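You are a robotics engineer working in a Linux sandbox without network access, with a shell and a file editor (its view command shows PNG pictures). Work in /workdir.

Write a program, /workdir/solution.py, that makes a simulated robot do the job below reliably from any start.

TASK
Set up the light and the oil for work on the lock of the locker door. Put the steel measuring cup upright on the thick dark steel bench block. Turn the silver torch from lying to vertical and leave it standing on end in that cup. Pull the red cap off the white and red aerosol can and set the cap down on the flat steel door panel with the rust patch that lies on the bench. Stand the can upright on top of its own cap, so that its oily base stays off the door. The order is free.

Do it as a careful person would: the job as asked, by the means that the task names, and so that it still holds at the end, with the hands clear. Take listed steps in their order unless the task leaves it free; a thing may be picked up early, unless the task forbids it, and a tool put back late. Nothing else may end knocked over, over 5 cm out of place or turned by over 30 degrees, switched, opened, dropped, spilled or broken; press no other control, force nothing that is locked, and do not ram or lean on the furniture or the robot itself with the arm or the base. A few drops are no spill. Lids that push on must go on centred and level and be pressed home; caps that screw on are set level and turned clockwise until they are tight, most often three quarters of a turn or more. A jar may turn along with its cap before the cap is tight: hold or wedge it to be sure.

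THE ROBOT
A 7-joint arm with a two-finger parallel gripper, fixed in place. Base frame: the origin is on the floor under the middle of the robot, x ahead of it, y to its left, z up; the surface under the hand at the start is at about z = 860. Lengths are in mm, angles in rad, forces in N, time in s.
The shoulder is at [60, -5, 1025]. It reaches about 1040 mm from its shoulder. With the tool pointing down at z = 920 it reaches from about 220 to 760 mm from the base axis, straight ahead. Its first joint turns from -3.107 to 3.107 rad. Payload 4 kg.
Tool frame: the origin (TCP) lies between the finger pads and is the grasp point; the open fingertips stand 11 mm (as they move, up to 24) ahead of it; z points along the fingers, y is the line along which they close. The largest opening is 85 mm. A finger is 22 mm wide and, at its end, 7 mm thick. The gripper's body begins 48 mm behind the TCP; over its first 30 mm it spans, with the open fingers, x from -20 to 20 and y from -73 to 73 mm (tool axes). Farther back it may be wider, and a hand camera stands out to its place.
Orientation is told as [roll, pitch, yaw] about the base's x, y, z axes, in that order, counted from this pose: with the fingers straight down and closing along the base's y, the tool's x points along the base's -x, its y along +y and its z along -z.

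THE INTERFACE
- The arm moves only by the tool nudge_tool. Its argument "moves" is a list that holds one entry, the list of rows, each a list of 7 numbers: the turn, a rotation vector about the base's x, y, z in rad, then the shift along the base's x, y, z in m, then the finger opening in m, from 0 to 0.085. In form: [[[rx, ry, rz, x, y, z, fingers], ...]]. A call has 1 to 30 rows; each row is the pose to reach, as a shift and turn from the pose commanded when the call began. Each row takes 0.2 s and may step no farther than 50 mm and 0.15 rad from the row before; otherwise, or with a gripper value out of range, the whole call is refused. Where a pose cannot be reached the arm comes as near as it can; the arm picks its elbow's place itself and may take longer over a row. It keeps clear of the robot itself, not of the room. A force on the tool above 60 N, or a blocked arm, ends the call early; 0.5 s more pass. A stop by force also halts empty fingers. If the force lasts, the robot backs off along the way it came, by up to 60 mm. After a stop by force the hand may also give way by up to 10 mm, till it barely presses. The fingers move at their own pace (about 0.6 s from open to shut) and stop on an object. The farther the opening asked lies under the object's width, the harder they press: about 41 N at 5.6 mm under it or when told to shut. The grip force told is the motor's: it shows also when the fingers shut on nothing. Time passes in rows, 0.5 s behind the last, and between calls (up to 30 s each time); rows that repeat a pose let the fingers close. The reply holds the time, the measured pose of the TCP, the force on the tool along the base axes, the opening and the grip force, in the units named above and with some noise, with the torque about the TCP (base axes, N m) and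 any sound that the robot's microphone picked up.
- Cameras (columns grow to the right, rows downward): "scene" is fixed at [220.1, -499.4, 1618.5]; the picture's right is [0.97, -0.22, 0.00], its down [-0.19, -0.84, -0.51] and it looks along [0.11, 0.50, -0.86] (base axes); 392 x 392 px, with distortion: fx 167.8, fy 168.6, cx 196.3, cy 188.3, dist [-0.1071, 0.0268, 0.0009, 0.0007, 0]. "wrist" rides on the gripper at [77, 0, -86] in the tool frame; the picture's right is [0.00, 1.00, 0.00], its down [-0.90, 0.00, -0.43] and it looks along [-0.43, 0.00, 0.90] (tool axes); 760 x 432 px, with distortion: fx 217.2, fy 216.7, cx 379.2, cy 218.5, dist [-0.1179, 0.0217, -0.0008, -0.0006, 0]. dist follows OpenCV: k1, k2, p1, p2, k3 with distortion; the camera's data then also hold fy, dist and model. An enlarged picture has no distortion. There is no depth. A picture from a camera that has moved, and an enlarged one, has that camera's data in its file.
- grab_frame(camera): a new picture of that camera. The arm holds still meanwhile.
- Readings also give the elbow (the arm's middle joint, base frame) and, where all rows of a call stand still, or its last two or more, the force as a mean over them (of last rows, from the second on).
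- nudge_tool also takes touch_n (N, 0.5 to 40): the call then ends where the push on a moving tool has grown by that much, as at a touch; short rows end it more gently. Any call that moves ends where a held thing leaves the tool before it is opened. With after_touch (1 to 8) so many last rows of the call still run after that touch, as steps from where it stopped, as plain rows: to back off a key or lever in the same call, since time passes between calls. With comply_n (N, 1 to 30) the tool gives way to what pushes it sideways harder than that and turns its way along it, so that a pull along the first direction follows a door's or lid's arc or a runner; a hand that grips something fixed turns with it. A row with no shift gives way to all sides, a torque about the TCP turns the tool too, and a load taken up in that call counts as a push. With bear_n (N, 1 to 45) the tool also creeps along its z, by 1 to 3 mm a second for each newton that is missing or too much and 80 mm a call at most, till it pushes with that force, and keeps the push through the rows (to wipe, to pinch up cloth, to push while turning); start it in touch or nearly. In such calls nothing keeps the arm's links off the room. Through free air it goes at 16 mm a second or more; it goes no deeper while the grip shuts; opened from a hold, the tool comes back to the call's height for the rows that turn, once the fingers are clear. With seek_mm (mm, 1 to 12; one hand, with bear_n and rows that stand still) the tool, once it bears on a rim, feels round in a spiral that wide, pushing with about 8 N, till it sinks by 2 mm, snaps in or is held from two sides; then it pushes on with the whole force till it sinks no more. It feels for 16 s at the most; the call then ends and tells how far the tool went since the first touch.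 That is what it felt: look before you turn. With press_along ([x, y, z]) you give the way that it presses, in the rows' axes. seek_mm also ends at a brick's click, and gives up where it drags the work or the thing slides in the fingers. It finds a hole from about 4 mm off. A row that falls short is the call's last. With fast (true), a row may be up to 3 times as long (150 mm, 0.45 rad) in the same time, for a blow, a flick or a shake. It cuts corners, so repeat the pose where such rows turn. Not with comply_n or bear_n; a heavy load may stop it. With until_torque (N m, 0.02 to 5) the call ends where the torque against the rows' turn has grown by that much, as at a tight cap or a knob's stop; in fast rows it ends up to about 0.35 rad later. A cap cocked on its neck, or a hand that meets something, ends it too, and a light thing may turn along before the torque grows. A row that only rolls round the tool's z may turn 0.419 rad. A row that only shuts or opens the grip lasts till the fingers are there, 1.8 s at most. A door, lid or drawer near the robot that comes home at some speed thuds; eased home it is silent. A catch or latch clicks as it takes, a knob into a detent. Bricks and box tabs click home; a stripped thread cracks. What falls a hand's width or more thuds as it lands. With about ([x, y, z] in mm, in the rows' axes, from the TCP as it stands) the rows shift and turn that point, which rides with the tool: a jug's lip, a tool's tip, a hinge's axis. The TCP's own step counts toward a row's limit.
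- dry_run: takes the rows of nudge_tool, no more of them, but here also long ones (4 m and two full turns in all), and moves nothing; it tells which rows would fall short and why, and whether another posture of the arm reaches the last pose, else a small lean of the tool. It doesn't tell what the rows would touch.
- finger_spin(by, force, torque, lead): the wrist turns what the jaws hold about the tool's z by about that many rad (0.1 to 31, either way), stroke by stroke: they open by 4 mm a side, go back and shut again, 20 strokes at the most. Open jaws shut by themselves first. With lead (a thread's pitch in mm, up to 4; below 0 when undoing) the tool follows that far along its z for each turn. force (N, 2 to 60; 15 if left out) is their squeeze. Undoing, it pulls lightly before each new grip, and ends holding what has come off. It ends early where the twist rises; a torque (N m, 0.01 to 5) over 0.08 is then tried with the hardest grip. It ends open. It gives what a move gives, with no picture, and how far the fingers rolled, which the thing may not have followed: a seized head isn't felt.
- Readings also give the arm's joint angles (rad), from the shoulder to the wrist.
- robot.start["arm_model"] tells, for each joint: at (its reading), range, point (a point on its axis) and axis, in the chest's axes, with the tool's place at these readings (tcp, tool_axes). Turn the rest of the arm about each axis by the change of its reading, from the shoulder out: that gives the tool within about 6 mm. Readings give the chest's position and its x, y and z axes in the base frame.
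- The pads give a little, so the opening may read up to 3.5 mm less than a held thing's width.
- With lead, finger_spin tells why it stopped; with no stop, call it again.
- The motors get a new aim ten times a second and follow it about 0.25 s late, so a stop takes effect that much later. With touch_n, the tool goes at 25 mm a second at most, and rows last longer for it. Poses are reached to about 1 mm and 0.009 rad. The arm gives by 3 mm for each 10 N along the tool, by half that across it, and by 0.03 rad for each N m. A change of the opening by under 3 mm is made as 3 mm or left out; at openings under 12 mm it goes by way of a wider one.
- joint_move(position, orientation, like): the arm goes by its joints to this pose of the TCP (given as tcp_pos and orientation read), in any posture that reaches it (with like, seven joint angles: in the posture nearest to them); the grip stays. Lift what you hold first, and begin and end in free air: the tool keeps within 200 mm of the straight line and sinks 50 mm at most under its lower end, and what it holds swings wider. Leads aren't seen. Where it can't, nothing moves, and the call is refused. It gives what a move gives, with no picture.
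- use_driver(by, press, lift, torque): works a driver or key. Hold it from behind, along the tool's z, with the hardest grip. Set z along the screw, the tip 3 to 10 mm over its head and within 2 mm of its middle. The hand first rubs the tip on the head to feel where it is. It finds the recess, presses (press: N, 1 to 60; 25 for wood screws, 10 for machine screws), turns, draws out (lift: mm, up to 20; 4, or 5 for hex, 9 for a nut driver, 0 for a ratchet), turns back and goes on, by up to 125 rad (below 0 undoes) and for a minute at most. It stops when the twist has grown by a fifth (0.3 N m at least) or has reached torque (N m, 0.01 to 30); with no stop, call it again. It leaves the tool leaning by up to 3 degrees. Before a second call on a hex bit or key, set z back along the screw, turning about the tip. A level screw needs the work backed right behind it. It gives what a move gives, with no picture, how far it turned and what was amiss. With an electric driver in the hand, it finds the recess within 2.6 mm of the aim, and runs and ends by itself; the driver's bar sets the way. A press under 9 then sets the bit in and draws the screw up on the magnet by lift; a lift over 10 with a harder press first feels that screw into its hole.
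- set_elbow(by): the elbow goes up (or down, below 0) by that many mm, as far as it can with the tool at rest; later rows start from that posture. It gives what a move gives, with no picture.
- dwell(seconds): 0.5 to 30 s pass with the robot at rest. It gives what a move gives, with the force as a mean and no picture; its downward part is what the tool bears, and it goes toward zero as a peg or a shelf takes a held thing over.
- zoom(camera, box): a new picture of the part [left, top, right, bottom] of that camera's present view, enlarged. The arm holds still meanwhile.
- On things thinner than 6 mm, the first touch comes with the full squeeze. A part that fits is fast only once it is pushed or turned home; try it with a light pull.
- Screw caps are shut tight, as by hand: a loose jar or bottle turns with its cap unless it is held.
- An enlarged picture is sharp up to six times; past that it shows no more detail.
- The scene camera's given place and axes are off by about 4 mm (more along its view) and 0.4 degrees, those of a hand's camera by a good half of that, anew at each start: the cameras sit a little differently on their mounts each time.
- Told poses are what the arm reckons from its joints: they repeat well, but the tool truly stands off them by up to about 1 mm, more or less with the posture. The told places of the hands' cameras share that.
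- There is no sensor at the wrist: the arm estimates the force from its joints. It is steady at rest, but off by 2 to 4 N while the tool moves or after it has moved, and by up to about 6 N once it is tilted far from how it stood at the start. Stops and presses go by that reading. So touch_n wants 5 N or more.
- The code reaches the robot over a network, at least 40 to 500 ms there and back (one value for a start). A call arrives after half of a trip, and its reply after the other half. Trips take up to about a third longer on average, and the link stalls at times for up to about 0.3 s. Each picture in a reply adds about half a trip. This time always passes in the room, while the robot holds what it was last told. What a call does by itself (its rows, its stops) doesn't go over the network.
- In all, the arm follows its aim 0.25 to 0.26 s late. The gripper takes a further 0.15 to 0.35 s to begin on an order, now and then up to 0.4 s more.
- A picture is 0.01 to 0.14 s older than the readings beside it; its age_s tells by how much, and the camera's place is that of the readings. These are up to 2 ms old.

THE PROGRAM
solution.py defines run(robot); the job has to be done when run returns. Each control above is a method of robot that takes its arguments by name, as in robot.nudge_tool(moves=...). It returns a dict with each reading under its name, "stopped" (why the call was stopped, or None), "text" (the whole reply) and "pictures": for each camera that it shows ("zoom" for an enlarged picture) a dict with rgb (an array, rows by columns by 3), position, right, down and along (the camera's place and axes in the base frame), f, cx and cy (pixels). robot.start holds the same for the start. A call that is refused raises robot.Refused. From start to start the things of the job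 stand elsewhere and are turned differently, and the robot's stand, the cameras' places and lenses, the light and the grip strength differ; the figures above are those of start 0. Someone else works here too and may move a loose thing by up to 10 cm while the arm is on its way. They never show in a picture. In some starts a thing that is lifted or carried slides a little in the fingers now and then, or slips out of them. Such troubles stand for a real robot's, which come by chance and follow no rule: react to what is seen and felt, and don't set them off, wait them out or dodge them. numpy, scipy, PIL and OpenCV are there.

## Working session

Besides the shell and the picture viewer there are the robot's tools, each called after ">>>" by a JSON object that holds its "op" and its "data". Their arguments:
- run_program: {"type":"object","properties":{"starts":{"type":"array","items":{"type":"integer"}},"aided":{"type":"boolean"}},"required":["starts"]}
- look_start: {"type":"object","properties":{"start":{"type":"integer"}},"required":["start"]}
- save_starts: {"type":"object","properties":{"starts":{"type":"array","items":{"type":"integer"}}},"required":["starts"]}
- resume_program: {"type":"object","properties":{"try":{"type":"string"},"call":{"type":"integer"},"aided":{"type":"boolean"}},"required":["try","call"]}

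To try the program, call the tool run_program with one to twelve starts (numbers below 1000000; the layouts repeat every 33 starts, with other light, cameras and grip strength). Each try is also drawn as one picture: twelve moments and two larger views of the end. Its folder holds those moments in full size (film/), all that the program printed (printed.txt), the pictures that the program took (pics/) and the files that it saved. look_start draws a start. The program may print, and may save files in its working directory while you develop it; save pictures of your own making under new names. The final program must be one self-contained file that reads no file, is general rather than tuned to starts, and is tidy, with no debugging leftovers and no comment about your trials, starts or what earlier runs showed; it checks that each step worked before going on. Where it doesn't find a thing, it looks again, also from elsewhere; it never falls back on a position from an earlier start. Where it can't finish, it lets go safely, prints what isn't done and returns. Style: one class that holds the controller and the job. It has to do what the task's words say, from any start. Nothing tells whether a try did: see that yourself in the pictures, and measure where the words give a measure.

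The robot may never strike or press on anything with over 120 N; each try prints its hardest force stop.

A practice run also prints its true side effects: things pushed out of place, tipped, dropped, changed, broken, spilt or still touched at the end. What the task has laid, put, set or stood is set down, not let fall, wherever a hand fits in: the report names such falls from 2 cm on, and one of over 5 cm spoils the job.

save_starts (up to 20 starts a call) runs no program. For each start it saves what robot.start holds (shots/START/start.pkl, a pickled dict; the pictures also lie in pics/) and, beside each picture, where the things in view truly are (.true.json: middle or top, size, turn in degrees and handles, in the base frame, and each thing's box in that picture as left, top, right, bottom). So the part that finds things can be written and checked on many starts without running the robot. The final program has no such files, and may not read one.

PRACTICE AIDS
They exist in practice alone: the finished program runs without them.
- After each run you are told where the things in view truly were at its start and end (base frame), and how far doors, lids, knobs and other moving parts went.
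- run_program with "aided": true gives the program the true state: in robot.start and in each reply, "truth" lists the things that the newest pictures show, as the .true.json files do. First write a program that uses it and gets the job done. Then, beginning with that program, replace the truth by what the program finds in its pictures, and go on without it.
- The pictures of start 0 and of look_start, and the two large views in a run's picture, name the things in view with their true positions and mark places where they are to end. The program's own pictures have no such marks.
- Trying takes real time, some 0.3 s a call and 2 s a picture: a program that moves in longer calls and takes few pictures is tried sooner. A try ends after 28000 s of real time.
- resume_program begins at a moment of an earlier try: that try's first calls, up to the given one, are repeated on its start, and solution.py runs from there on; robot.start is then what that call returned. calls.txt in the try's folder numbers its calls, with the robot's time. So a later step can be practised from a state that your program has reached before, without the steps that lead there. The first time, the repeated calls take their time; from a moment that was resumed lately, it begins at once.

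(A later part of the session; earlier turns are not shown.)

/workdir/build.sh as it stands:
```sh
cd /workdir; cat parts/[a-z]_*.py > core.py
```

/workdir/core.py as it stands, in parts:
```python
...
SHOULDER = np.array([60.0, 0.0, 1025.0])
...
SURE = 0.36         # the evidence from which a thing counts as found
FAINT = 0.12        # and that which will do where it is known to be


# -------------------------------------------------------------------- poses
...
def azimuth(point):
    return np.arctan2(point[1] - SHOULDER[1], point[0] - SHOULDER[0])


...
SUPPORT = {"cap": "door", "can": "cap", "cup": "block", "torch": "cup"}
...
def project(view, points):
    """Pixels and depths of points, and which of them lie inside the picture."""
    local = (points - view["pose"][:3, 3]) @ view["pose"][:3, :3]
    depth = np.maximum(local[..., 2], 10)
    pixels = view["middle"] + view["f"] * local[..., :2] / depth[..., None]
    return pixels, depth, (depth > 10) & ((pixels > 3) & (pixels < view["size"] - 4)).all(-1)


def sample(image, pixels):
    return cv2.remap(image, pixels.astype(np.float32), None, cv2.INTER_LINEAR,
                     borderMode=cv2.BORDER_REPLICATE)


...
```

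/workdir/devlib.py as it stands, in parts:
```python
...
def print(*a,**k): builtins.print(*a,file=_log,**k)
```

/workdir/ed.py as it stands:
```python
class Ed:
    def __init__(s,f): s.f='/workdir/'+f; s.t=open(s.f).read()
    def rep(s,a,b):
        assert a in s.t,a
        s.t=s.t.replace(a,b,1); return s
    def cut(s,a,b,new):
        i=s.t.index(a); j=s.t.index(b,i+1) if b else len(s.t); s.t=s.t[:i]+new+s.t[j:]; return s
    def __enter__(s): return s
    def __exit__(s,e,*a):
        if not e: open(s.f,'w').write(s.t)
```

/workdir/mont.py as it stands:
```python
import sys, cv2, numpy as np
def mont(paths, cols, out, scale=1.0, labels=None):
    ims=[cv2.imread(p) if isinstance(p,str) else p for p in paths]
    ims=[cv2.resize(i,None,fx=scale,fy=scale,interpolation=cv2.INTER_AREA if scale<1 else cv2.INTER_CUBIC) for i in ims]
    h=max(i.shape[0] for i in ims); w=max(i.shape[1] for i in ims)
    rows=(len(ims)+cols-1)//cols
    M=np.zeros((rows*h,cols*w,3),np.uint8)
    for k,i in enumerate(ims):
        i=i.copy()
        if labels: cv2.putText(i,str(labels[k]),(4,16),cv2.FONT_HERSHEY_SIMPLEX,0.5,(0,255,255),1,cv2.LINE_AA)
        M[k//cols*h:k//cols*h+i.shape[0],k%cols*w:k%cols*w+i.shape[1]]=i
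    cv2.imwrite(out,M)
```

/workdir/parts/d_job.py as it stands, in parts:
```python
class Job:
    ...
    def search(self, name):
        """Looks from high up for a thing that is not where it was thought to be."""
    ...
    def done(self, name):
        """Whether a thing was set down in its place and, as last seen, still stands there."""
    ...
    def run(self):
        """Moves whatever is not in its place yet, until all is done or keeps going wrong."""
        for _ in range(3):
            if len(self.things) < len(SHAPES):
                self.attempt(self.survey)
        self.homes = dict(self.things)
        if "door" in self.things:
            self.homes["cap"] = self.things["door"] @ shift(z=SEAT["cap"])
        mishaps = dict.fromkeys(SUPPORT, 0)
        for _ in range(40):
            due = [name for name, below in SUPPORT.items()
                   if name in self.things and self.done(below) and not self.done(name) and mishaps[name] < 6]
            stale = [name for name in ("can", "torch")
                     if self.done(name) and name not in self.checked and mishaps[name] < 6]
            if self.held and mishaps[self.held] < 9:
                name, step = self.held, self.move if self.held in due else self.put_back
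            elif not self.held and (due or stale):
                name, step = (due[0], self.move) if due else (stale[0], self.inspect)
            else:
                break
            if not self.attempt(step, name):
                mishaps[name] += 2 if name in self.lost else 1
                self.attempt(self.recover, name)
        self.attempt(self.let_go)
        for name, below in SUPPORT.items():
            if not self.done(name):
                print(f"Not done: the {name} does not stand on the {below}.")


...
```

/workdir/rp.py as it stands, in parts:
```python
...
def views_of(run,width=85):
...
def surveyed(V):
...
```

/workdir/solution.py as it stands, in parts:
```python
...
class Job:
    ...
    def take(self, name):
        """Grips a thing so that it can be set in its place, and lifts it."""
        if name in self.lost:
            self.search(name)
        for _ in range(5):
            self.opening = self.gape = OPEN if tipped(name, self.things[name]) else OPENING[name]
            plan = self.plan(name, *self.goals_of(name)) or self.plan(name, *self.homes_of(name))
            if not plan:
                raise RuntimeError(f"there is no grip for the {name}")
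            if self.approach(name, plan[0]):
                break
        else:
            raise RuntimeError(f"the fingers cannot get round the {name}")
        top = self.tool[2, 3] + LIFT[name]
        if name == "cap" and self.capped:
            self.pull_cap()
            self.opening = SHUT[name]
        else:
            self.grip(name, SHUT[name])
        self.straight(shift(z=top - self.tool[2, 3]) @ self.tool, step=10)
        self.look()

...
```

```bash
cd /workdir && cp core_052.py solution.py; d=$(ls -d runs/053_*); grep -E "pull_cap grip|lift_cap|HAND|PRINT|SEE take|pop|MOVED" $d/log.txt | sed -E 's/ q \[[^]]*\]//; s/take//; s/pull_cap//' | cut -c1-150 | head -60
```

```text
  SEE .approach cap 0.93 m0.92 err [0.1, 0.0, 0.0] 0 
  SEE .approach cap 0.89 m0.88 err [-0.3, 0.0, 0.0] 0 
  SEE .approach cap 0.74 m0.74 err [0.0, 0.4, 0.0] 0 
20 t43 ke  grip fingers [274, 248, 1006.4] F [-2, 2, -1] w 66.1 30  
23 t48 ke  grip fingers [274, 248, 1006.9] F [-1, 3, 2] w 66.1 30   heard: pop
  HAND ..lift_cap cap 0.87 err [1.6, 0.4, 2.4] 0
25 t50 ll_cap lift_cap straight [274, 248, 1022.2] F [-1, 2, -3] w 66.1 30  | cap in hand [-0.  0. -8.] y69 t1
  HAND ..lift_cap cap 0.88 err [1.4, -0.0, 2.2] -1
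  HAND  cap 0.84 err [0.9, 0.4, 2.0] -1
```

```bash
cd /workdir && cat > rp20.py <<'E'
from rp import *
import rp
_g=glob.glob; rp.glob.glob=lambda p:sorted(_g(p))[:60]
V=views_of('052_start2069',66); job,views=surveyed(V); K=sorted(V); can=job.things['can']
pairs=[(a,b) for a,b in zip(K,K[1:]) if 14<V[b]['tool'][2,3]-V[a]['tool'][2,3]<18]; ims=[];lab=[]
for a,b in pairs:
    side = azimuth(V[a]["pose"][:3, 3] - can[:3, 3] + SHOULDER) + np.linspace(-0.8, 0.8, 25)
    points = np.array([[(32 * np.cos(t), 32 * np.sin(t), z) for t in side] for z in range(20, 122, 2)])+can[:3,3]
    f,s,l=(np.log(sample(v["colour"], project(v, p)[0])[..., 0] + 12) for v,p in ((V[a],points),(V[b],points),(V[b],points+(0,0,16))))
    print(a,b,V[a]['tool'][:3,3].round(1),'stayed %.3f lifted %.3f'%(np.std(s-f),np.std(l-f)))
    for k in (a,b): ims.append(np.ascontiguousarray(V[k]['rgb'][110:370,290:470,::-1])); lab.append(k)
from mont import mont
mont(ims[:16],8,'/tmp/a.png',1,lab)
E
python3 rp20.py; awk '{printf "%s", substr($4,1,1)}' runs/052_start2069/calls.txt | cut -c1-330
```

```text
44 47 [ 271.5  246.2 1012.2] stayed 0.113 lifted 0.039
83 85 [ 271.2  247.  1012.9] stayed 0.108 lifted 0.041
122 124 [ 273.2  246.3 1007.4] stayed 0.128 lifted 0.044
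134 136 [ 273.7  246.4 1012. ] stayed 0.146 lifted 0.042
152 154 [ 274.   246.6 1007. ] stayed 0.135 lifted 0.034
174 176 [ 273.2  246.6 1012.4] stayed 0.111 lifted 0.069
217 219 [ 273.1  245.9 1012.7] stayed 0.142 lifted 0.043
250 253 [ 273.4  244.8 1013.1] stayed 0.138 lifted 0.060
292 295 [ 273.5  243.5 1012.9] stayed 0.144 lifted 0.066
325 328 [ 273.5  243.9 1012.8] stayed 0.129 lifted 0.060
351 353 [ 274.2  243.2 1009.3] stayed 0.072 lifted 0.191
zzjznznznznznznnznnnnnnnnnnnnnnnnnnznznnnnnnnnnnnnnnnnnnnnnnnnnnnnznznnnnnznznjznznznnznnnnnnnnnnnnznznnnnnnnznznnnnnnnnnnnnnznznnnnnnnnnnnnnnnnznznnnnnznznjznznznnznnnnnnnnnnnnnnnnnnznznnnnnnnnnnnnnnnnnnnnnnnnnnnnznznnnnnznznjznznznnznnnnnnnnnnnnnnnnnnznznnnnnnnnnnnnnnnnnnnnnnnnnnnnznznnnnnznznjznznznnznnnznznznznznnznnznnznznz
```

View /tmp/a.png

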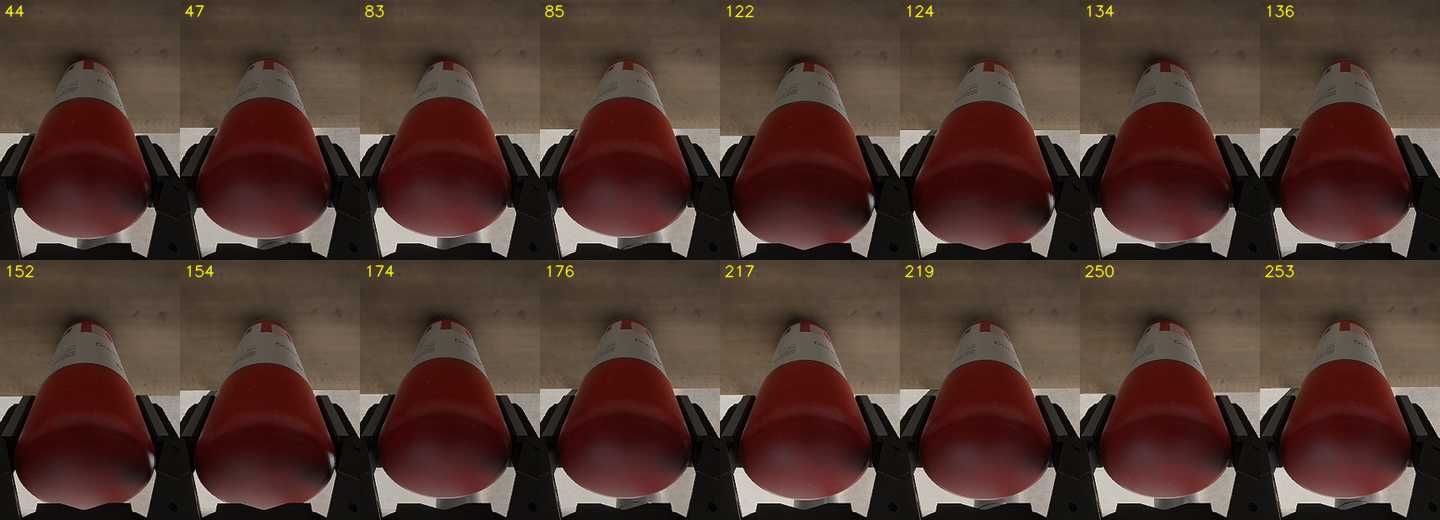

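```bash
cd /workdir && grep -h -o "heard:.*" runs/*/log.txt | sort | uniq -c | sort -rn | head; grep -H "snap\|click" runs/*/log.txt | sed -E 's/ q \[[^]]*\]//; s/runs.//; s/.log.txt//' | cut -c1-140 | head -12; python3 - <<'E'
import glob,re
for d in sorted(glob.glob('/workdir/runs/0[2-5]*_start*/log.txt')):
    out=[];g=0
    for l in open(d):
        if 'pull_cap grip fingers' in l:
            z=float(re.search(r', ([\d.]+)\] q',l)[1]); fz=re.search(r'F \[.*?, (-?\d+)\]',l)[1]; w,g=re.search(r' w ([\d.]+) (\d+)',l).groups()
            out.append('%.1f/%s%s'%(z-1000,fz,'P' if 'pop' in l else ''))
        elif 'pop' in l: out.append('(p)')
    if len(out)>2 or (out and int(g)<32): print(d[14:-8].replace('start',''),'g',g,*out[:14])
E
```

```text
    126 heard: pop
      7 heard: thud
      7 heard: snap
005_start0:rows     t41.9 [422.4, -84.3, 1007.3] [-0.028, 0.023, 2.906] F [-1.0, 3.7, 30.0] M [0.06, -0.52, 0.01] w 64.9 39.9  | lid [422, -
010_start10:grip     t18.8 [274.5, 192.3, 1006.8] [0.007, -0.003, -2.414] F [0.9, 1.0, -1.5] M [-0.15, 0.03, -0.03] w 75.6 0.0  | lid [275, 
010_start13:grip     t23.2 [377.5, 260.6, 1006.5] [0.0, 0.003, -2.452] F [-2.9, -0.4, 1.0] M [-0.03, -0.31, -0.05] w 76.4 0.1  | lid [378, 2
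010_start14:grip     t16.6 [344.3, 204.2, 1006.9] [0.002, -0.004, -2.522] F [0.5, -1.1, 0.7] M [0.22, 0.08, 0.2] w 76.1 0.1  | lid [343, 204
019_start3:59 t98 _cap pull_cap loosen_cap [439, 224, 997.8] F [2, 3, 37] w 72.0 27  | cap in hand [ -0.  -1. -15.] y25 t0 SLID [-1. -0. -6.
019_start5:87 t157 _cap pull_cap loosen_cap [416, 215, 1003.9] F [0, -7, 19] w 65.5 33  | cap in hand [  0.  -0. -10.] y-4 t4 heard: snap
019_start5:122 t216 _cap pull_cap loosen_cap [413, 225, 1005.4] F [-3, -3, 19] w 66.0 34  | cap in hand [ 2. -0. -8.] y-10 t2 heard: snap
020_3 g 29 6.3/0 6.8/2P
021_3 g 29 7.2/4P
022_0 g 41 5.9/0 6.3/1 4.5/1 5.7/3 11.3/3 6.8/0 6.9/4P
022_12 g 23 6.7/2 6.5/4P
022_15 g 22 6.6/3P
022_20 g 40 6.6/2 6.4/4 6.7/5P
022_30 g 22 6.3/3 6.5/4 6.2/3 4.6/0 10.9/2 7.4/4 5.8/1 4.8/1 4.5/0 10.4/0 2.5/0 4.0/1 10.4/-1 7.3/3P
023_11 g 30 7.8/3P
023_13 g 35 6.5/-1 (p) 6.5/3 6.9/0 6.8/2 6.8/4 10.0/2
023_16 g 39 6.7/1 6.2/1 6.5/0 5.8/0 5.2/0P
023_17 g 26 6.8/2P
026_1 g 21 5.4/1 6.7/1 6.2/2 6.5/4 6.2/3P
026_19 g 20 6.4/3 5.7/2 6.6/2 6.4/2P
026_23 g 23 6.6/1 6.6/4P
026_6 g 28 6.4/-1 6.6/4P
026_8 g 27 5.5/4 5.8/3 7.0/2 5.2/3P
031_159 g 26 7.8/3P
031_161 g 26 6.5/-1 6.8/0P
031_166 g 41 5.6/0 6.0/1 5.9/0 6.2/0 5.3/1 10.8/2 6.8/-2 6.1/-1 5.6/-1 4.9/-1 4.8/0 10.1/0 6.8/0 5.8/0
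031_168 g 25 7.1/2P
031_169 g 28 7.2/5P
031_170 g 39 6.2/2 6.3/-1 6.7/0 6.5/-1 6.6/4P
031_172 g 22 6.3/0 6.1/0P
031_175 g 20 6.7/-1 6.0/2P
033_166 g 41 5.7/0 6.3/2 5.7/0 5.7/4P
033_30 g 21 6.8/2 6.5/3P
036_1 g 21 5.3/0 6.4/2 5.8/2 5.3/1 4.0/0 10.4/0 7.6/1 6.6/1 5.9/1 4.8/1 (p) 5.9/3 4.0/1 4.2/1
036_19 g 20 5.9/3 6.1/2 6.4/4P
036_8 g 27 7.1/1 5.8/4 5.9/4P
037_1 g 20 5.8/2 6.1/1 4.7/1 5.6/4 4.9/3 10.6/1 7.3/2 6.3/1 6.3/1 5.4/2 5.0/4 4.3/1 3.3/2 3.4/1
037_14 g 41 6.0/1 6.3/3 6.8/5P
037_19 g 21 6.3/2 6.5/4P
037_8 g 28 7.1/5 6.6/3 5.7/4P
038_11 g 30 6.6/0 6.7/3P
038_17 g 26 6.9/3 7.0/2P
038_29 g 45 6.0/0 6.2/0 6.0/3P
039_17 g 26 7.0/0 7.0/3P
039_8 g 28 7.4/3 6.7/3 5.3/1P
040_17 g 25 6.5/3P
041_17 g 26 6.8/3P
044_2000 g 30 8.2/5P
044_2006 g 22 7.4/3P
044_2014 g 24 6.4/2 6.8/6P
044_2018 g 29 6.4/2 6.6/4P
046_2024 g 31 7.3/1P
046_2029 g 28 7.0/-1 5.7/0 5.0/1 4.4/0 4.7/3 10.0/-1 8.0/2 6.6/0 5.9/0 5.3/0 5.1/-1 4.3/0 3.7/-1 4.0/2
046_2032 g 31 7.0/4 5.5/2 5.2/-1 4.3/0 4.5/-1 10.1/0 7.2/0 6.4/1 6.7/0 5.4/2 5.0/0 4.0/0 4.3/2 4.3/2P
047_19 g 20 6.1/3P
047_2024 g 31 7.0/1P
047_2029 g 27 6.7/2 6.2/2 6.4/2P
047_2032 g 31 6.9/-1 6.0/2 5.0/0 5.0/0 3.9/1 10.1/-1 7.7/0 6.4/1 5.8/0 6.1/-1 4.3/0 4.6/-1 3.9/-2 2.9/1
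047_28 g 23 7.7/6P
049_2040 g 37 6.6/0 6.1/3 6.9/3P
053_2069 g 30 6.4/-1 6.9/2P
```

```bash
cd /workdir && python3 - <<'E'
import glob,re,numpy as np
R=[]
for d in sorted(glob.glob('runs/0[2-5]*_start*/log.txt')):
    if int(d[5:8])<22: continue
    i=0; pre=None; done=False
    for l in open(d):
        m=re.search(r', ([\d.]+)\] q',l)
        if not m or done: continue
        z=float(m[1])-1000
        if 'pull_cap grip fingers' in l:
            R.append([int(d[5:8]),i,pre,z,'pop' in l]); i+=1; done='pop' in l
        elif 'pop' in l and R: R[-1][4]=True; done=True
        pre=z
R=np.array(R,float)
print('by height before the squeeze: first five tries | later')
for lo in np.arange(2.5,8.5,.5):
    s=(R[:,2]>=lo)&(R[:,2]<lo+.5); a=s&(R[:,1]<5); b=s&(R[:,1]>=5); print(lo,'%d/%d'%(R[a,4].sum(),a.sum()),'%d/%d'%(R[b,4].sum(),b.sum()),'rise %.2f'%np.mean((R[:,3]-R[:,2])[s]) if s.any() else '')
Q=R[R[:,0]>=33]; print([ '%d/%d'%(Q[Q[:,1]%15==i,4].sum(),(Q[:,1]%15==i).sum()) for i in range(15)])
d=R[:,3]-R[:,2]; print('rise with pop',np.percentile(d[R[:,4]>0],[5,25,50,75,95]).round(1),'without',np.percentile(d[R[:,4]==0],[5,25,50,75,95]).round(1))
E
```

```text
by height before the squeeze: first five tries | later
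2.5 0/0 1/1 rise 1.50
3.0 0/0 0/5 rise 0.34
3.5 1/3 1/4 rise 0.49
4.0 1/3 1/7 rise 0.33
4.5 5/13 0/17 rise 0.28
5.0 21/34 3/10 rise 0.87
5.5 22/44 1/13 rise 0.66
6.0 16/45 1/13 rise 0.47
6.5 3/26 0/8 rise 0.18
7.0 2/5 0/7 rise 0.39
7.5 0/0 0/0 
8.0 0/0 0/1 rise 0.60
['17/48', '14/31', '8/17', '2/9', '0/7', '0/7', '0/7', '0/7', '1/7', '1/6', '0/5', '0/5', '0/5', '1/5', '0/4']
rise with pop [0.3 0.9 1.3 1.5 2. ] without [-0.3  0.1  0.2  0.4  0.8]
```

```bash
cd /workdir && python3 - <<'E'
from ed import Ed
with Ed('parts/a_head.py') as e:
    e.rep('''FAINT = 0.12        # and that which will do where it is known to be
''','''FAINT = 0.12        # and that which will do where it is known to be
PATIENCE = 10       # mishaps after which a thing is given up
''')
with Ed('parts/d_job.py') as e:
    e.rep('''        for _ in range(40):
            due = [name for name, below in SUPPORT.items()
                   if name in self.things and self.done(below) and not self.done(name) and mishaps[name] < 6]
            stale = [name for name in ("can", "torch")
                     if self.done(name) and name not in self.checked and mishaps[name] < 6]
            if self.held and mishaps[self.held] < 9:
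''','''        for _ in range(6 * PATIENCE):
            names = [name for name in SUPPORT if name in self.things and mishaps[name] < PATIENCE]
            due = [name for name in names if self.done(SUPPORT[name]) and not self.done(name)]
            bearing = {below for name, below in SUPPORT.items() if self.done(name)}
            stale = [name for name in names if self.done(name) and name not in self.checked | bearing]
            if self.held and mishaps[self.held] < PATIENCE + 3:
''')
    e.rep("mishaps[name] += 2 if name in self.lost else 1","mishaps[name] += 3 if name in self.lost else 1")
E
sh build.sh; awk 'length>112' core.py; diff core_052.py core.py; python3 -c "import core"; cp core.py core_054.py; cp core.py solution.py
```

```text
26a27
> PATIENCE = 10       # mishaps after which a thing is given up
1274,1279c1275,1280
<         for _ in range(40):
<             due = [name for name, below in SUPPORT.items()
<                    if name in self.things and self.done(below) and not self.done(name) and mishaps[name] < 6]
<             stale = [name for name in ("can", "torch")
<                      if self.done(name) and name not in self.checked and mishaps[name] < 6]
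<             if self.held and mishaps[self.held] < 9:
---
>         for _ in range(6 * PATIENCE):
>             names = [name for name in SUPPORT if name in self.things and mishaps[name] < PATIENCE]
>             due = [name for name in names if self.done(SUPPORT[name]) and not self.done(name)]
>             bearing = {below for name, below in SUPPORT.items() if self.done(name)}
>             stale = [name for name in names if self.done(name) and name not in self.checked | bearing]
>             if self.held and mishaps[self.held] < PATIENCE + 3:
1286c1287
<                 mishaps[name] += 2 if name in self.lost else 1
---
>                 mishaps[name] += 3 if name in self.lost else 1
```

>>> {"op": "run_program", "data": {"starts": [2071,2072,2073,2074,2075,2076,2077,2078,2079,2080,2081,2082]}}

```text
start 2071: the program ran to its end; ended at 245 s after 135 calls; force stops 0; side effects: none; picture: runs/054_start2071/film.png
truly, at the start (base frame, mm): measuring cup middle [477.0, 186.0, 886.0], turned 42.0 degrees; steel bench block middle [153.0, 548.0, 885.0], turned -123.0 degrees; torch middle [798.0, -99.0, 882.0], turned -175.0 degrees; penetrating oil can middle [476.0, 381.0, 941.0], turned -154.0 degrees; locker box door panel middle [501.0, 610.0, 870.0], turned -47.0 degrees; lid middle [476.0, 381.0, 1013.0], turned -154.0 degrees
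truly, at the end (base frame, mm): measuring cup middle [150.0, 589.0, 936.0], turned 95.0 degrees; steel bench block middle [153.0, 548.0, 885.0], turned -123.0 degrees; torch middle [154.0, 547.0, 997.0], turned 146.0 degrees; penetrating oil can middle [493.0, 555.0, 1006.0], turned -52.0 degrees; locker box door panel middle [501.0, 610.0, 870.0], turned -47.0 degrees; lid middle [493.0, 555.0, 903.0], turned -137.0 degrees; spare locker key middle [597.0, 407.0, 862.0], turned 25.0 degrees; locker box door stop middle [654.0, 665.0, 985.0], turned to 40.0 degrees (shut -45.0, open 60.0); left fixing tab middle [744.0, 702.0, 1125.0], turned to 50.0 degrees (shut 0.0, open 60.0); screw tray middle [696.0, 343.0, 869.0], turned -45.0 degrees; locker box hinge middle [840.0, 480.0, 985.0], turned to 0.0 degrees (shut 0.0, open 95.0); right fixing tab middle [907.0, 540.0, 1125.0], turned to 50.0 degrees (shut 0.0, open 60.0); steel locker box middle [840.0, 631.0, 987.0], turned -45.0 degrees; screwdriver middle [822.0, 249.0, 872.0], turned 35.0 degrees
truly, parts that move: locker box door stop turns from -45 (shut) to 60 (open) degrees: 40 at the start, 40 to 40 on the way, 40 at the end; locker box hinge turns from 0 (shut) to 95 (open) degrees: 0 at the start, 0 to 0 on the way, 0 at the end; left fixing tab turns from 0 (shut) to 60 (open) degrees: 50 at the start, 50 to 50 on the way, 50 at the end; left bench drawer slides from 0 (shut) to 320 (open) mm: 0 at the start, 0 to 0 on the way, 0 at the end; locker box door lock barrel turns from 0 (shut) to 360 (open) degrees: -0 at the start, -0 to -0 on the way, 0 at the end; right fixing tab turns from 0 (shut) to 60 (open) degrees: 50 at the start, 50 to 50 on the way, 50 at the end; vice jaw slides from 0 (shut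) to 80 (open) mm: 0 at the start, 0 to 0 on the way, 0 at the end; bent end of the strip turns from 0 (shut) to 60 (open) degrees: 35 at the start, 35 to 35 on the way, 35 at the end
move: the can has left the fingers

start 2072: the program ran to its end; ended at 211 s after 116 calls; force stops 0; side effects: none; picture: runs/054_start2072/film.png
truly, at the start (base frame, mm): measuring cup middle [361.0, -311.0, 886.0], turned -71.0 degrees; steel bench block middle [334.0, -106.0, 885.0], turned 87.0 degrees; torch middle [430.0, -552.0, 882.0], turned -50.0 degrees; penetrating oil can middle [425.0, 62.0, 941.0], turned -27.0 degrees; locker box door panel middle [685.0, 76.0, 870.0], turned -92.0 degrees; lid middle [425.0, 62.0, 1013.0], turned -27.0 degrees; spare locker key middle [610.0, -135.0, 862.0], turned -20.0 degrees
truly, at the end (base frame, mm): measuring cup middle [363.0, -137.0, 936.0], turned -51.0 degrees; steel bench block middle [334.0, -106.0, 885.0], turned 87.0 degrees; torch middle [334.0, -104.0, 997.0], turned 60.0 degrees; penetrating oil can middle [686.0, 77.0, 1006.0], turned -67.0 degrees; locker box door panel middle [685.0, 76.0, 870.0], turned -92.0 degrees; lid middle [686.0, 78.0, 903.0], turned -37.0 degrees; locker box door stop middle [833.0, 8.0, 985.0], turned to 40.0 degrees (shut -45.0, open 60.0); left fixing tab middle [922.0, -30.0, 1125.0], turned to 50.0 degrees (shut 0.0, open 60.0); spare locker key middle [610.0, -135.0, 862.0], turned -20.0 degrees; locker box hinge middle [834.0, -255.0, 985.0], turned to 0.0 degrees (shut 0.0, open 95.0); screw tray middle [635.0, -250.0, 869.0], turned -90.0 degrees; right fixing tab middle [922.0, -260.0, 1125.0], turned to 50.0 degrees (shut 0.0, open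 60.0); steel locker box middle [940.0, -148.0, 987.0], turned -90.0 degrees
truly, parts that move: locker box door stop turns from -45 (shut) to 60 (open) degrees: 40 at the start, 40 to 40 on the way, 40 at the end; left fixing tab turns from 0 (shut) to 60 (open) degrees: 50 at the start, 50 to 50 on the way, 50 at the end; left bench drawer slides from 0 (shut) to 320 (open) mm: 0 at the start, 0 to 0 on the way, 0 at the end; locker box door lock barrel turns from 0 (shut) to 360 (open) degrees: -0 at the start, -0 to -0 on the way, 0 at the end; locker box hinge turns from 0 (shut) to 95 (open) degrees: 0 at the start, 0 to 0 on the way, 0 at the end; right fixing tab turns from 0 (shut) to 60 (open) degrees: 50 at the start, 50 to 50 on the way, 50 at the end; bent end of the strip turns from 0 (shut) to 60 (open) degrees: 35 at the start, 35 to 35 on the way, 35 at the end

start 2073: the program ran to its end; ended at 204 s after 116 calls; force stops 0; side effects: none; picture: runs/054_start2073/film.png
truly, at the start (base frame, mm): measuring cup middle [362.0, 250.0, 886.0], turned 139.0 degrees; steel bench block middle [56.0, 553.0, 885.0], turned -166.0 degrees; torch middle [643.0, -15.0, 882.0], turned 26.0 degrees; penetrating oil can middle [346.0, 439.0, 941.0], turned -71.0 degrees; locker box door panel middle [430.0, 610.0, 870.0], turned -47.0 degrees; lid middle [346.0, 439.0, 1013.0], turned -71.0 degrees
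truly, at the end (base frame, mm): measuring cup middle [45.0, 594.0, 936.0], turned 105.0 degrees; steel bench block middle [56.0, 553.0, 885.0], turned -166.0 degrees; torch middle [56.0, 552.0, 997.0], turned 154.0 degrees; penetrating oil can middle [410.0, 590.0, 1006.0], turned -36.0 degrees; locker box door panel middle [430.0, 610.0, 870.0], turned -47.0 degrees; lid middle [411.0, 590.0, 903.0], turned -83.0 degrees; locker box door stop middle [583.0, 665.0, 985.0], turned to 40.0 degrees (shut -45.0, open 60.0); spare locker key middle [527.0, 407.0, 862.0], turned 25.0 degrees; left fixing tab middle [673.0, 702.0, 1125.0], turned to 50.0 degrees (shut 0.0, open 60.0); locker box hinge middle [770.0, 480.0, 985.0], turned to 0.0 degrees (shut 0.0, open 95.0); screw tray middle [626.0, 343.0, 869.0], turned -45.0 degrees; right fixing tab middle [836.0, 539.0, 1125.0], turned to 50.0 degrees (shut 0.0, open 60.0); steel locker box middle [769.0, 631.0, 987.0], turned -45.0 degrees
truly, parts that move: locker box door stop turns from -45 (shut) to 60 (open) degrees: 40 at the start, 40 to 40 on the way, 40 at the end; left bench drawer slides from 0 (shut) to 320 (open) mm: 0 at the start, 0 to 0 on the way, 0 at the end; left fixing tab turns from 0 (shut) to 60 (open) degrees: 50 at the start, 50 to 50 on the way, 50 at the end; locker box hinge turns from 0 (shut) to 95 (open) degrees: 0 at the start, 0 to 0 on the way, 0 at the end; locker box door lock barrel turns from 0 (shut) to 360 (open) degrees: -0 at the start, -0 to -0 on the way, 0 at the end; right fixing tab turns from 0 (shut) to 60 (open) degrees: 50 at the start, 50 to 50 on the way, 50 at the end; bent end of the strip turns from 0 (shut) to 60 (open) degrees: 35 at the start, 35 to 35 on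 the way, 35 at the end

start 2074: the program ran to its end; ended at 202 s after 117 calls; force stops 0; side effects: none; picture: runs/054_start2074/film.png
truly, at the start (base frame, mm): measuring cup middle [508.0, 89.0, 886.0], turned 62.0 degrees; steel bench block middle [150.0, 412.0, 885.0], turned 53.0 degrees; torch middle [750.0, -128.0, 882.0], turned 33.0 degrees; penetrating oil can middle [348.0, 142.0, 941.0], turned 77.0 degrees; locker box door panel middle [466.0, 504.0, 870.0], turned -47.0 degrees; lid middle [348.0, 142.0, 1013.0], turned 77.0 degrees
truly, at the end (base frame, mm): measuring cup middle [148.0, 454.0, 936.0], turned 92.0 degrees; steel bench block middle [150.0, 412.0, 885.0], turned 53.0 degrees; torch middle [148.0, 414.0, 997.0], turned 159.0 degrees; penetrating oil can middle [465.0, 504.0, 1006.0], turned 159.0 degrees; locker box door panel middle [466.0, 504.0, 870.0], turned -47.0 degrees; lid middle [464.0, 504.0, 903.0], turned 85.0 degrees; locker box door stop middle [619.0, 559.0, 985.0], turned to 40.0 degrees (shut -45.0, open 60.0); left fixing tab middle [709.0, 596.0, 1125.0], turned to 50.0 degrees (shut 0.0, open 60.0); spare locker key middle [562.0, 301.0, 862.0], turned 25.0 degrees; locker box hinge middle [805.0, 374.0, 985.0], turned to 0.0 degrees (shut 0.0, open 95.0); screw tray middle [661.0, 237.0, 869.0], turned -45.0 degrees; right fixing tab middle [871.0, 433.0, 1125.0], turned to 50.0 degrees (shut 0.0, open 60.0); steel locker box middle [804.0, 525.0, 987.0], turned -45.0 degrees
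truly, parts that move: locker box hinge turns from 0 (shut) to 95 (open) degrees: 0 at the start, 0 to 0 on the way, 0 at the end; middle bench drawer slides from 0 (shut) to 320 (open) mm: 0 at the start, 0 to 0 on the way, 0 at the end; left bench drawer slides from 0 (shut) to 320 (open) mm: 0 at the start, 0 to 0 on the way, 0 at the end; locker box door stop turns from -45 (shut) to 60 (open) degrees: 40 at the start, 40 to 40 on the way, 40 at the end; left fixing tab turns from 0 (shut) to 60 (open) degrees: 50 at the start, 50 to 50 on the way, 50 at the end; locker box door lock barrel turns from 0 (shut) to 360 (open) degrees: -0 at the start, -0 to -0 on the way, 0 at the end; bent end of the strip turns from 0 (shut) to 60 (open) degrees: 35 at the start, 35 to 35 on the way, 35 at the end; right fixing tab turns from 0 (shut) to 60 (open) degrees: 50 at the start, 50 to 50 on the way, 50 at the end

start 2075: the program ran to its end; ended at 207 s after 116 calls; force stops 0; side effects: none; picture: runs/054_start2075/film.png
truly, at the start (base frame, mm): measuring cup middle [428.0, 204.0, 886.0], turned 61.0 degrees; steel bench block middle [58.0, 596.0, 885.0], turned 136.0 degrees; torch middle [503.0, 99.0, 882.0], turned 54.0 degrees; penetrating oil can middle [387.0, 376.0, 941.0], turned 63.0 degrees; locker box door panel middle [430.0, 610.0, 870.0], turned -47.0 degrees; lid middle [387.0, 376.0, 1013.0], turned 63.0 degrees
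truly, at the end (base frame, mm): measuring cup middle [47.0, 637.0, 936.0], turned 105.0 degrees; steel bench block middle [58.0, 596.0, 885.0], turned 136.0 degrees; torch middle [59.0, 596.0, 997.0], turned 158.0 degrees; penetrating oil can middle [409.0, 588.0, 1006.0], turned 104.0 degrees; locker box door panel middle [430.0, 610.0, 870.0], turned -47.0 degrees; lid middle [409.0, 588.0, 903.0], turned 73.0 degrees; locker box door stop middle [583.0, 665.0, 985.0], turned to 40.0 degrees (shut -45.0, open 60.0); spare locker key middle [527.0, 407.0, 862.0], turned 25.0 degrees; left fixing tab middle [673.0, 702.0, 1125.0], turned to 50.0 degrees (shut 0.0, open 60.0); locker box hinge middle [770.0, 480.0, 985.0], turned to 0.0 degrees (shut 0.0, open 95.0); screw tray middle [626.0, 343.0, 869.0], turned -45.0 degrees; right fixing tab middle [836.0, 539.0, 1125.0], turned to 50.0 degrees (shut 0.0, open 60.0); steel locker box middle [769.0, 631.0, 987.0], turned -45.0 degrees
truly, parts that move: locker box door stop turns from -45 (shut) to 60 (open) degrees: 40 at the start, 40 to 40 on the way, 40 at the end; locker box hinge turns from 0 (shut) to 95 (open) degrees: 0 at the start, 0 to 0 on the way, 0 at the end; left bench drawer slides from 0 (shut) to 320 (open) mm: 0 at the start, 0 to 0 on the way, 0 at the end; left fixing tab turns from 0 (shut) to 60 (open) degrees: 50 at the start, 50 to 50 on the way, 50 at the end; middle bench drawer slides from 0 (shut) to 320 (open) mm: 0 at the start, 0 to 0 on the way, 0 at the end; locker box door lock barrel turns from 0 (shut) to 360 (open) degrees: -0 at the start, -0 to -0 on the way, 0 at the end; right fixing tab turns from 0 (shut) to 60 (open) degrees: 50 at the start, 50 to 50 on the way,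 50 at the end

start 2076: the program ran to its end; ended at 225 s after 135 calls; force stops 0; side effects: none; picture: runs/054_start2076/film.png
truly, at the start (base frame, mm): measuring cup middle [519.0, 135.0, 886.0], turned 134.0 degrees; steel bench block middle [391.0, 371.0, 885.0], turned 96.0 degrees; torch middle [721.0, 59.0, 882.0], turned -134.0 degrees; penetrating oil can middle [590.0, 255.0, 941.0], turned -106.0 degrees; locker box door panel middle [536.0, 574.0, 870.0], turned -47.0 degrees; lid middle [590.0, 255.0, 1013.0], turned -106.0 degrees
truly, at the end (base frame, mm): measuring cup middle [412.0, 406.0, 936.0], turned 62.0 degrees; steel bench block middle [391.0, 371.0, 885.0], turned 96.0 degrees; torch middle [391.0, 368.0, 997.0], turned 114.0 degrees; penetrating oil can middle [529.0, 520.0, 1006.0], turned -65.0 degrees; locker box door panel middle [536.0, 574.0, 870.0], turned -47.0 degrees; lid middle [529.0, 521.0, 903.0], turned -92.0 degrees; spare locker key middle [633.0, 371.0, 862.0], turned 25.0 degrees; locker box door stop middle [689.0, 630.0, 985.0], turned to 40.0 degrees (shut -45.0, open 60.0); hinge screw middle [689.0, 320.0, 865.0], turned -25.0 degrees; hinge screw middle [721.0, 349.0, 865.0], turned -105.0 degrees; screw tray middle [732.0, 308.0, 869.0], turned -45.0 degrees; hinge screw middle [740.0, 322.0, 865.0], turned 55.0 degrees; left fixing tab middle [779.0, 667.0, 1125.0], turned to 50.0 degrees (shut 0.0, open 60.0); locker box hinge middle [876.0, 445.0, 985.0], turned to 0.0 degrees (shut 0.0, open 95.0); right fixing tab middle [942.0, 504.0, 1125.0], turned to 50.0 degrees (shut 0.0, open 60.0); steel locker box middle [875.0, 596.0, 987.0], turned -45.0 degrees
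truly, parts that move: locker box hinge turns from 0 (shut) to 95 (open) degrees: 0 at the start, 0 to 0 on the way, 0 at the end; middle bench drawer slides from 0 (shut) to 320 (open) mm: 0 at the start, 0 to 0 on the way, 0 at the end; locker box door stop turns from -45 (shut) to 60 (open) degrees: 40 at the start, 40 to 40 on the way, 40 at the end; right fixing tab turns from 0 (shut) to 60 (open) degrees: 50 at the start, 50 to 50 on the way, 50 at the end; locker box door lock barrel turns from 0 (shut) to 360 (open) degrees: -0 at the start, -0 to -0 on the way, -0 at the end; left bench drawer slides from 0 (shut) to 320 (open) mm: 0 at the start, 0 to 0 on the way, 0 at the end; left fixing tab turns from 0 (shut) to 60 (open) degrees: 50 at the start, 50 to 50 on the way, 50 at the end; right bench drawer slides from 0 (shut) to 320 (open) mm: 0 at the start, 0 to 0 on the way, 0 at the end

start 2077: the program ran to its end; ended at 198 s after 114 calls; force stops 0; side effects: none; picture: runs/054_start2077/film.png
truly, at the start (base frame, mm): measuring cup middle [396.0, 81.0, 886.0], turned 118.0 degrees; steel bench block middle [85.0, 436.0, 885.0], turned 102.0 degrees; torch middle [714.0, -31.0, 882.0], turned 139.0 degrees; penetrating oil can middle [304.0, 201.0, 941.0], turned -86.0 degrees; locker box door panel middle [430.0, 539.0, 870.0], turned -47.0 degrees; lid middle [304.0, 201.0, 1013.0], turned -86.0 degrees
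truly, at the end (base frame, mm): measuring cup middle [66.0, 473.0, 936.0], turned 115.0 degrees; steel bench block middle [85.0, 436.0, 885.0], turned 102.0 degrees; torch middle [83.0, 436.0, 997.0], turned 167.0 degrees; penetrating oil can middle [430.0, 540.0, 1006.0], turned -8.0 degrees; locker box door panel middle [430.0, 539.0, 870.0], turned -47.0 degrees; lid middle [430.0, 541.0, 903.0], turned -83.0 degrees; locker box door stop middle [583.0, 595.0, 985.0], turned to 40.0 degrees (shut -45.0, open 60.0); left fixing tab middle [673.0, 631.0, 1125.0], turned to 50.0 degrees (shut 0.0, open 60.0); spare locker key middle [527.0, 336.0, 862.0], turned 25.0 degrees; locker box hinge middle [770.0, 409.0, 985.0], turned to 0.0 degrees (shut 0.0, open 95.0); screw tray middle [626.0, 272.0, 869.0], turned -45.0 degrees; right fixing tab middle [836.0, 469.0, 1125.0], turned to 50.0 degrees (shut 0.0, open 60.0); steel locker box middle [769.0, 560.0, 987.0], turned -45.0 degrees
truly, parts that move: locker box door stop turns from -45 (shut) to 60 (open) degrees: 40 at the start, 40 to 40 on the way, 40 at the end; left fixing tab turns from 0 (shut) to 60 (open) degrees: 50 at the start, 50 to 50 on the way, 50 at the end; locker box hinge turns from 0 (shut) to 95 (open) degrees: 0 at the start, 0 to 0 on the way, 0 at the end; left bench drawer slides from 0 (shut) to 320 (open) mm: 0 at the start, 0 to 0 on the way, 0 at the end; locker box door lock barrel turns from 0 (shut) to 360 (open) degrees: -0 at the start, -0 to -0 on the way, -0 at the end; right fixing tab turns from 0 (shut) to 60 (open) degrees: 50 at the start, 50 to 50 on the way, 50 at the end; bent end of the strip turns from 0 (shut) to 60 (open) degrees: 35 at the start, 35 to 35 on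 the way, 35 at the end

start 2078: the program ran to its end; ended at 210 s after 124 calls; force stops 0; side effects: none; picture: runs/054_start2078/film.png
truly, at the start (base frame, mm): measuring cup middle [464.0, 112.0, 886.0], turned 119.0 degrees; steel bench block middle [170.0, 540.0, 885.0], turned -57.0 degrees; torch middle [628.0, 19.0, 882.0], turned -179.0 degrees; penetrating oil can middle [311.0, 245.0, 941.0], turned 137.0 degrees; locker box door panel middle [466.0, 574.0, 870.0], turned -47.0 degrees; lid middle [311.0, 245.0, 1013.0], turned 137.0 degrees
truly, at the end (base frame, mm): measuring cup middle [168.0, 575.0, 936.0], turned 96.0 degrees; steel bench block middle [170.0, 540.0, 885.0], turned -57.0 degrees; torch middle [170.0, 533.0, 997.0], turned 130.0 degrees; penetrating oil can middle [490.0, 547.0, 1006.0], turned -159.0 degrees; locker box door panel middle [466.0, 574.0, 870.0], turned -47.0 degrees; lid middle [490.0, 548.0, 903.0], turned 143.0 degrees; locker box door stop middle [619.0, 630.0, 985.0], turned to 40.0 degrees (shut -45.0, open 60.0); spare locker key middle [562.0, 371.0, 862.0], turned 25.0 degrees; left fixing tab middle [709.0, 667.0, 1125.0], turned to 50.0 degrees (shut 0.0, open 60.0); hinge screw middle [651.0, 349.0, 865.0], turned -105.0 degrees; screw tray middle [661.0, 308.0, 869.0], turned -45.0 degrees; locker box hinge middle [805.0, 445.0, 985.0], turned to 0.0 degrees (shut 0.0, open 95.0); right fixing tab middle [871.0, 504.0, 1125.0], turned to 50.0 degrees (shut 0.0, open 60.0); steel locker box middle [804.0, 596.0, 987.0], turned -45.0 degrees; screwdriver middle [787.0, 213.0, 872.0], turned 35.0 degrees
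truly, parts that move: locker box door stop turns from -45 (shut) to 60 (open) degrees: 40 at the start, 40 to 40 on the way, 40 at the end; left bench drawer slides from 0 (shut) to 320 (open) mm: 0 at the start, 0 to 0 on the way, 0 at the end; left fixing tab turns from 0 (shut) to 60 (open) degrees: 50 at the start, 50 to 50 on the way, 50 at the end; locker box hinge turns from 0 (shut) to 95 (open) degrees: 0 at the start, 0 to 0 on the way, 0 at the end; locker box door lock barrel turns from 0 (shut) to 360 (open) degrees: -0 at the start, -0 to -0 on the way, 0 at the end; right fixing tab turns from 0 (shut) to 60 (open) degrees: 50 at the start, 50 to 50 on the way, 50 at the end

start 2079: the program ran to its end; ended at 235 s after 140 calls; force stops 0; side effects: none; picture: runs/054_start2079/film.png
truly, at the start (base frame, mm): measuring cup middle [434.0, -324.0, 886.0], turned 158.0 degrees; steel bench block middle [408.0, 73.0, 885.0], turned 57.0 degrees; torch middle [359.0, -523.0, 882.0], turned 73.0 degrees; penetrating oil can middle [418.0, -86.0, 941.0], turned -134.0 degrees; locker box door panel middle [685.0, 76.0, 870.0], turned -92.0 degrees; lid middle [418.0, -86.0, 1013.0], turned -134.0 degrees
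truly, at the end (base frame, mm): measuring cup middle [442.0, 48.0, 936.0], turned -33.0 degrees; steel bench block middle [408.0, 73.0, 885.0], turned 57.0 degrees; torch middle [406.0, 71.0, 997.0], turned 95.0 degrees; penetrating oil can middle [686.0, 77.0, 1006.0], turned -157.0 degrees; locker box door panel middle [685.0, 76.0, 870.0], turned -92.0 degrees; lid middle [686.0, 77.0, 903.0], turned -110.0 degrees; locker box door stop middle [833.0, 8.0, 985.0], turned to 40.0 degrees (shut -45.0, open 60.0); left fixing tab middle [922.0, -30.0, 1125.0], turned to 50.0 degrees (shut 0.0, open 60.0); spare locker key middle [610.0, -135.0, 862.0], turned -20.0 degrees; locker box hinge middle [834.0, -255.0, 985.0], turned to 0.0 degrees (shut 0.0, open 95.0); screw tray middle [635.0, -250.0, 869.0], turned -90.0 degrees; right fixing tab middle [922.0, -260.0, 1125.0], turned to 50.0 degrees (shut 0.0, open 60.0); steel locker box middle [940.0, -148.0, 987.0], turned -90.0 degrees
truly, parts that move: locker box door stop turns from -45 (shut) to 60 (open) degrees: 40 at the start, 40 to 40 on the way, 40 at the end; left fixing tab turns from 0 (shut) to 60 (open) degrees: 50 at the start, 50 to 50 on the way, 50 at the end; locker box hinge turns from 0 (shut) to 95 (open) degrees: 0 at the start, 0 to 0 on the way, 0 at the end; middle bench drawer slides from 0 (shut) to 320 (open) mm: 0 at the start, 0 to 0 on the way, 0 at the end; left bench drawer slides from 0 (shut) to 320 (open) mm: 0 at the start, 0 to 0 on the way, 0 at the end; locker box door lock barrel turns from 0 (shut) to 360 (open) degrees: -0 at the start, -0 to -0 on the way, 0 at the end; right fixing tab turns from 0 (shut) to 60 (open) degrees: 50 at the start, 50 to 50 on the way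, 50 at the end; right bench drawer slides from 0 (shut) to 320 (open) mm: 0 at the start, 0 to 0 on the way, 0 at the end
move: the cap has left the fingers

start 2080: the program ran to its end; ended at 208 s after 123 calls; force stops 0; side effects: none; picture: runs/054_start2080/film.png
truly, at the start (base frame, mm): measuring cup middle [574.0, 85.0, 886.0], turned -159.0 degrees; steel bench block middle [227.0, 537.0, 885.0], turned -46.0 degrees; torch middle [751.0, -24.0, 882.0], turned 126.0 degrees; penetrating oil can middle [504.0, 237.0, 941.0], turned 72.0 degrees; locker box door panel middle [501.0, 539.0, 870.0], turned -47.0 degrees; lid middle [504.0, 237.0, 1013.0], turned 72.0 degrees
truly, at the end (base frame, mm): measuring cup middle [251.0, 572.0, 936.0], turned 57.0 degrees; steel bench block middle [227.0, 537.0, 885.0], turned -46.0 degrees; torch middle [232.0, 534.0, 997.0], turned 138.0 degrees; penetrating oil can middle [502.0, 539.0, 1006.0], turned 137.0 degrees; locker box door panel middle [501.0, 539.0, 870.0], turned -47.0 degrees; lid middle [501.0, 539.0, 903.0], turned 105.0 degrees; locker box door stop middle [654.0, 595.0, 985.0], turned to 40.0 degrees (shut -45.0, open 60.0); spare locker key middle [597.0, 336.0, 862.0], turned 25.0 degrees; left fixing tab middle [744.0, 631.0, 1125.0], turned to 50.0 degrees (shut 0.0, open 60.0); screw tray middle [696.0, 273.0, 869.0], turned -45.0 degrees; locker box hinge middle [840.0, 409.0, 985.0], turned to 0.0 degrees (shut 0.0, open 95.0); right fixing tab middle [907.0, 469.0, 1125.0], turned to 50.0 degrees (shut 0.0, open 60.0); steel locker box middle [840.0, 560.0, 987.0], turned -45.0 degrees
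truly, parts that move: locker box hinge turns from 0 (shut) to 95 (open) degrees: 0 at the start, 0 to 0 on the way, 0 at the end; middle bench drawer slides from 0 (shut) to 320 (open) mm: 0 at the start, 0 to 0 on the way, 0 at the end; locker box door stop turns from -45 (shut) to 60 (open) degrees: 40 at the start, 40 to 40 on the way, 40 at the end; left bench drawer slides from 0 (shut) to 320 (open) mm: 0 at the start, 0 to 0 on the way, 0 at the end; left fixing tab turns from 0 (shut) to 60 (open) degrees: 50 at the start, 50 to 50 on the way, 50 at the end; locker box door lock barrel turns from 0 (shut) to 360 (open) degrees: -0 at the start, -0 to -0 on the way, 0 at the end; right fixing tab turns from 0 (shut) to 60 (open) degrees: 50 at the start, 50 to 50 on the way, 50 at the end; locker box door lock bolt slides from 0 (shut) to 11 (open) mm: 0 at the start, 0 to 0 on the way, 0 at the end

start 2081: the program ran to its end; ended at 312 s after 174 calls; force stops 0; side effects: none; picture: runs/054_start2081/film.png
truly, at the start (base frame, mm): measuring cup middle [511.0, 148.0, 886.0], turned -65.0 degrees; steel bench block middle [124.0, 544.0, 885.0], turned -118.0 degrees; torch middle [794.0, -176.0, 882.0], turned 44.0 degrees; penetrating oil can middle [409.0, 253.0, 941.0], turned -61.0 degrees; locker box door panel middle [466.0, 574.0, 870.0], turned -47.0 degrees; lid middle [409.0, 253.0, 1013.0], turned -61.0 degrees
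truly, at the end (base frame, mm): measuring cup middle [137.0, 584.0, 936.0], turned 71.0 degrees; steel bench block middle [124.0, 544.0, 885.0], turned -118.0 degrees; torch middle [125.0, 545.0, 997.0], turned 141.0 degrees; penetrating oil can middle [487.0, 549.0, 1006.0], turned 1.0 degrees; locker box door panel middle [466.0, 574.0, 870.0], turned -47.0 degrees; lid middle [487.0, 549.0, 903.0], turned -41.0 degrees; locker box door stop middle [619.0, 630.0, 985.0], turned to 40.0 degrees (shut -45.0, open 60.0); left fixing tab middle [709.0, 667.0, 1125.0], turned to 50.0 degrees (shut 0.0, open 60.0); spare locker key middle [562.0, 371.0, 862.0], turned 25.0 degrees; locker box hinge middle [805.0, 445.0, 985.0], turned to 0.0 degrees (shut 0.0, open 95.0); screw tray middle [661.0, 308.0, 869.0], turned -45.0 degrees; right fixing tab middle [871.0, 504.0, 1125.0], turned to 50.0 degrees (shut 0.0, open 60.0); steel locker box middle [804.0, 596.0, 987.0], turned -45.0 degrees
truly, parts that move: middle bench drawer slides from 0 (shut) to 320 (open) mm: 0 at the start, 0 to 0 on the way, 0 at the end; locker box door stop turns from -45 (shut) to 60 (open) degrees: 40 at the start, 40 to 40 on the way, 40 at the end; left bench drawer slides from 0 (shut) to 320 (open) mm: 0 at the start, 0 to 0 on the way, 0 at the end; locker box hinge turns from 0 (shut) to 95 (open) degrees: 0 at the start, 0 to 0 on the way, 0 at the end; locker box door lock barrel turns from 0 (shut) to 360 (open) degrees: -0 at the start, -0 to -0 on the way, -0 at the end; left fixing tab turns from 0 (shut) to 60 (open) degrees: 50 at the start, 50 to 50 on the way, 50 at the end; vice jaw slides from 0 (shut) to 80 (open) mm: 0 at the start, 0 to 0 on the way, 0 at the end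; bent end of the strip turns from 0 (shut) to 60 (open) degrees: 35 at the start, 35 to 35 on the way, 35 at the end
move: the torch needs a new grip
move: the torch has left the fingers

start 2082: the program ran to its end; ended at 238 s after 141 calls; force stops 0; side effects: none; picture: runs/054_start2082/film.png
truly, at the start (base frame, mm): measuring cup middle [524.0, 108.0, 886.0], turned -147.0 degrees; steel bench block middle [153.0, 464.0, 885.0], turned 42.0 degrees; torch middle [649.0, -89.0, 882.0], turned 99.0 degrees; penetrating oil can middle [438.0, 224.0, 941.0], turned 25.0 degrees; locker box door panel middle [501.0, 539.0, 870.0], turned -47.0 degrees; lid middle [438.0, 224.0, 1013.0], turned 25.0 degrees
truly, at the end (base frame, mm): measuring cup middle [173.0, 502.0, 936.0], turned 64.0 degrees; steel bench block middle [153.0, 464.0, 885.0], turned 42.0 degrees; torch middle [156.0, 464.0, 997.0], turned 145.0 degrees; penetrating oil can middle [499.0, 539.0, 1006.0], turned 88.0 degrees; locker box door panel middle [501.0, 539.0, 870.0], turned -47.0 degrees; lid middle [499.0, 539.0, 903.0], turned 46.0 degrees; locker box door stop middle [654.0, 595.0, 985.0], turned to 40.0 degrees (shut -45.0, open 60.0); spare locker key middle [597.0, 336.0, 862.0], turned 25.0 degrees; left fixing tab middle [744.0, 631.0, 1125.0], turned to 50.0 degrees (shut 0.0, open 60.0); screw tray middle [696.0, 273.0, 869.0], turned -45.0 degrees; locker box hinge middle [840.0, 409.0, 985.0], turned to 0.0 degrees (shut 0.0, open 95.0); right fixing tab middle [907.0, 469.0, 1125.0], turned to 50.0 degrees (shut 0.0, open 60.0); steel locker box middle [840.0, 560.0, 987.0], turned -45.0 degrees
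truly, parts that move: middle bench drawer slides from 0 (shut) to 320 (open) mm: 0 at the start, 0 to 0 on the way, 0 at the end; locker box door stop turns from -45 (shut) to 60 (open) degrees: 40 at the start, 40 to 40 on the way, 40 at the end; left bench drawer slides from 0 (shut) to 320 (open) mm: 0 at the start, 0 to 0 on the way, 0 at the end; locker box door lock barrel turns from 0 (shut) to 360 (open) degrees: -0 at the start, -0 to -0 on the way, 0 at the end; locker box hinge turns from 0 (shut) to 95 (open) degrees: 0 at the start, 0 to 0 on the way, 0 at the end; left fixing tab turns from 0 (shut) to 60 (open) degrees: 50 at the start, 50 to 50 on the way, 50 at the end; right fixing tab turns from 0 (shut) to 60 (open) degrees: 50 at the start, 50 to 50 on the way, 50 at the end
move: the torch has left the fingers
```

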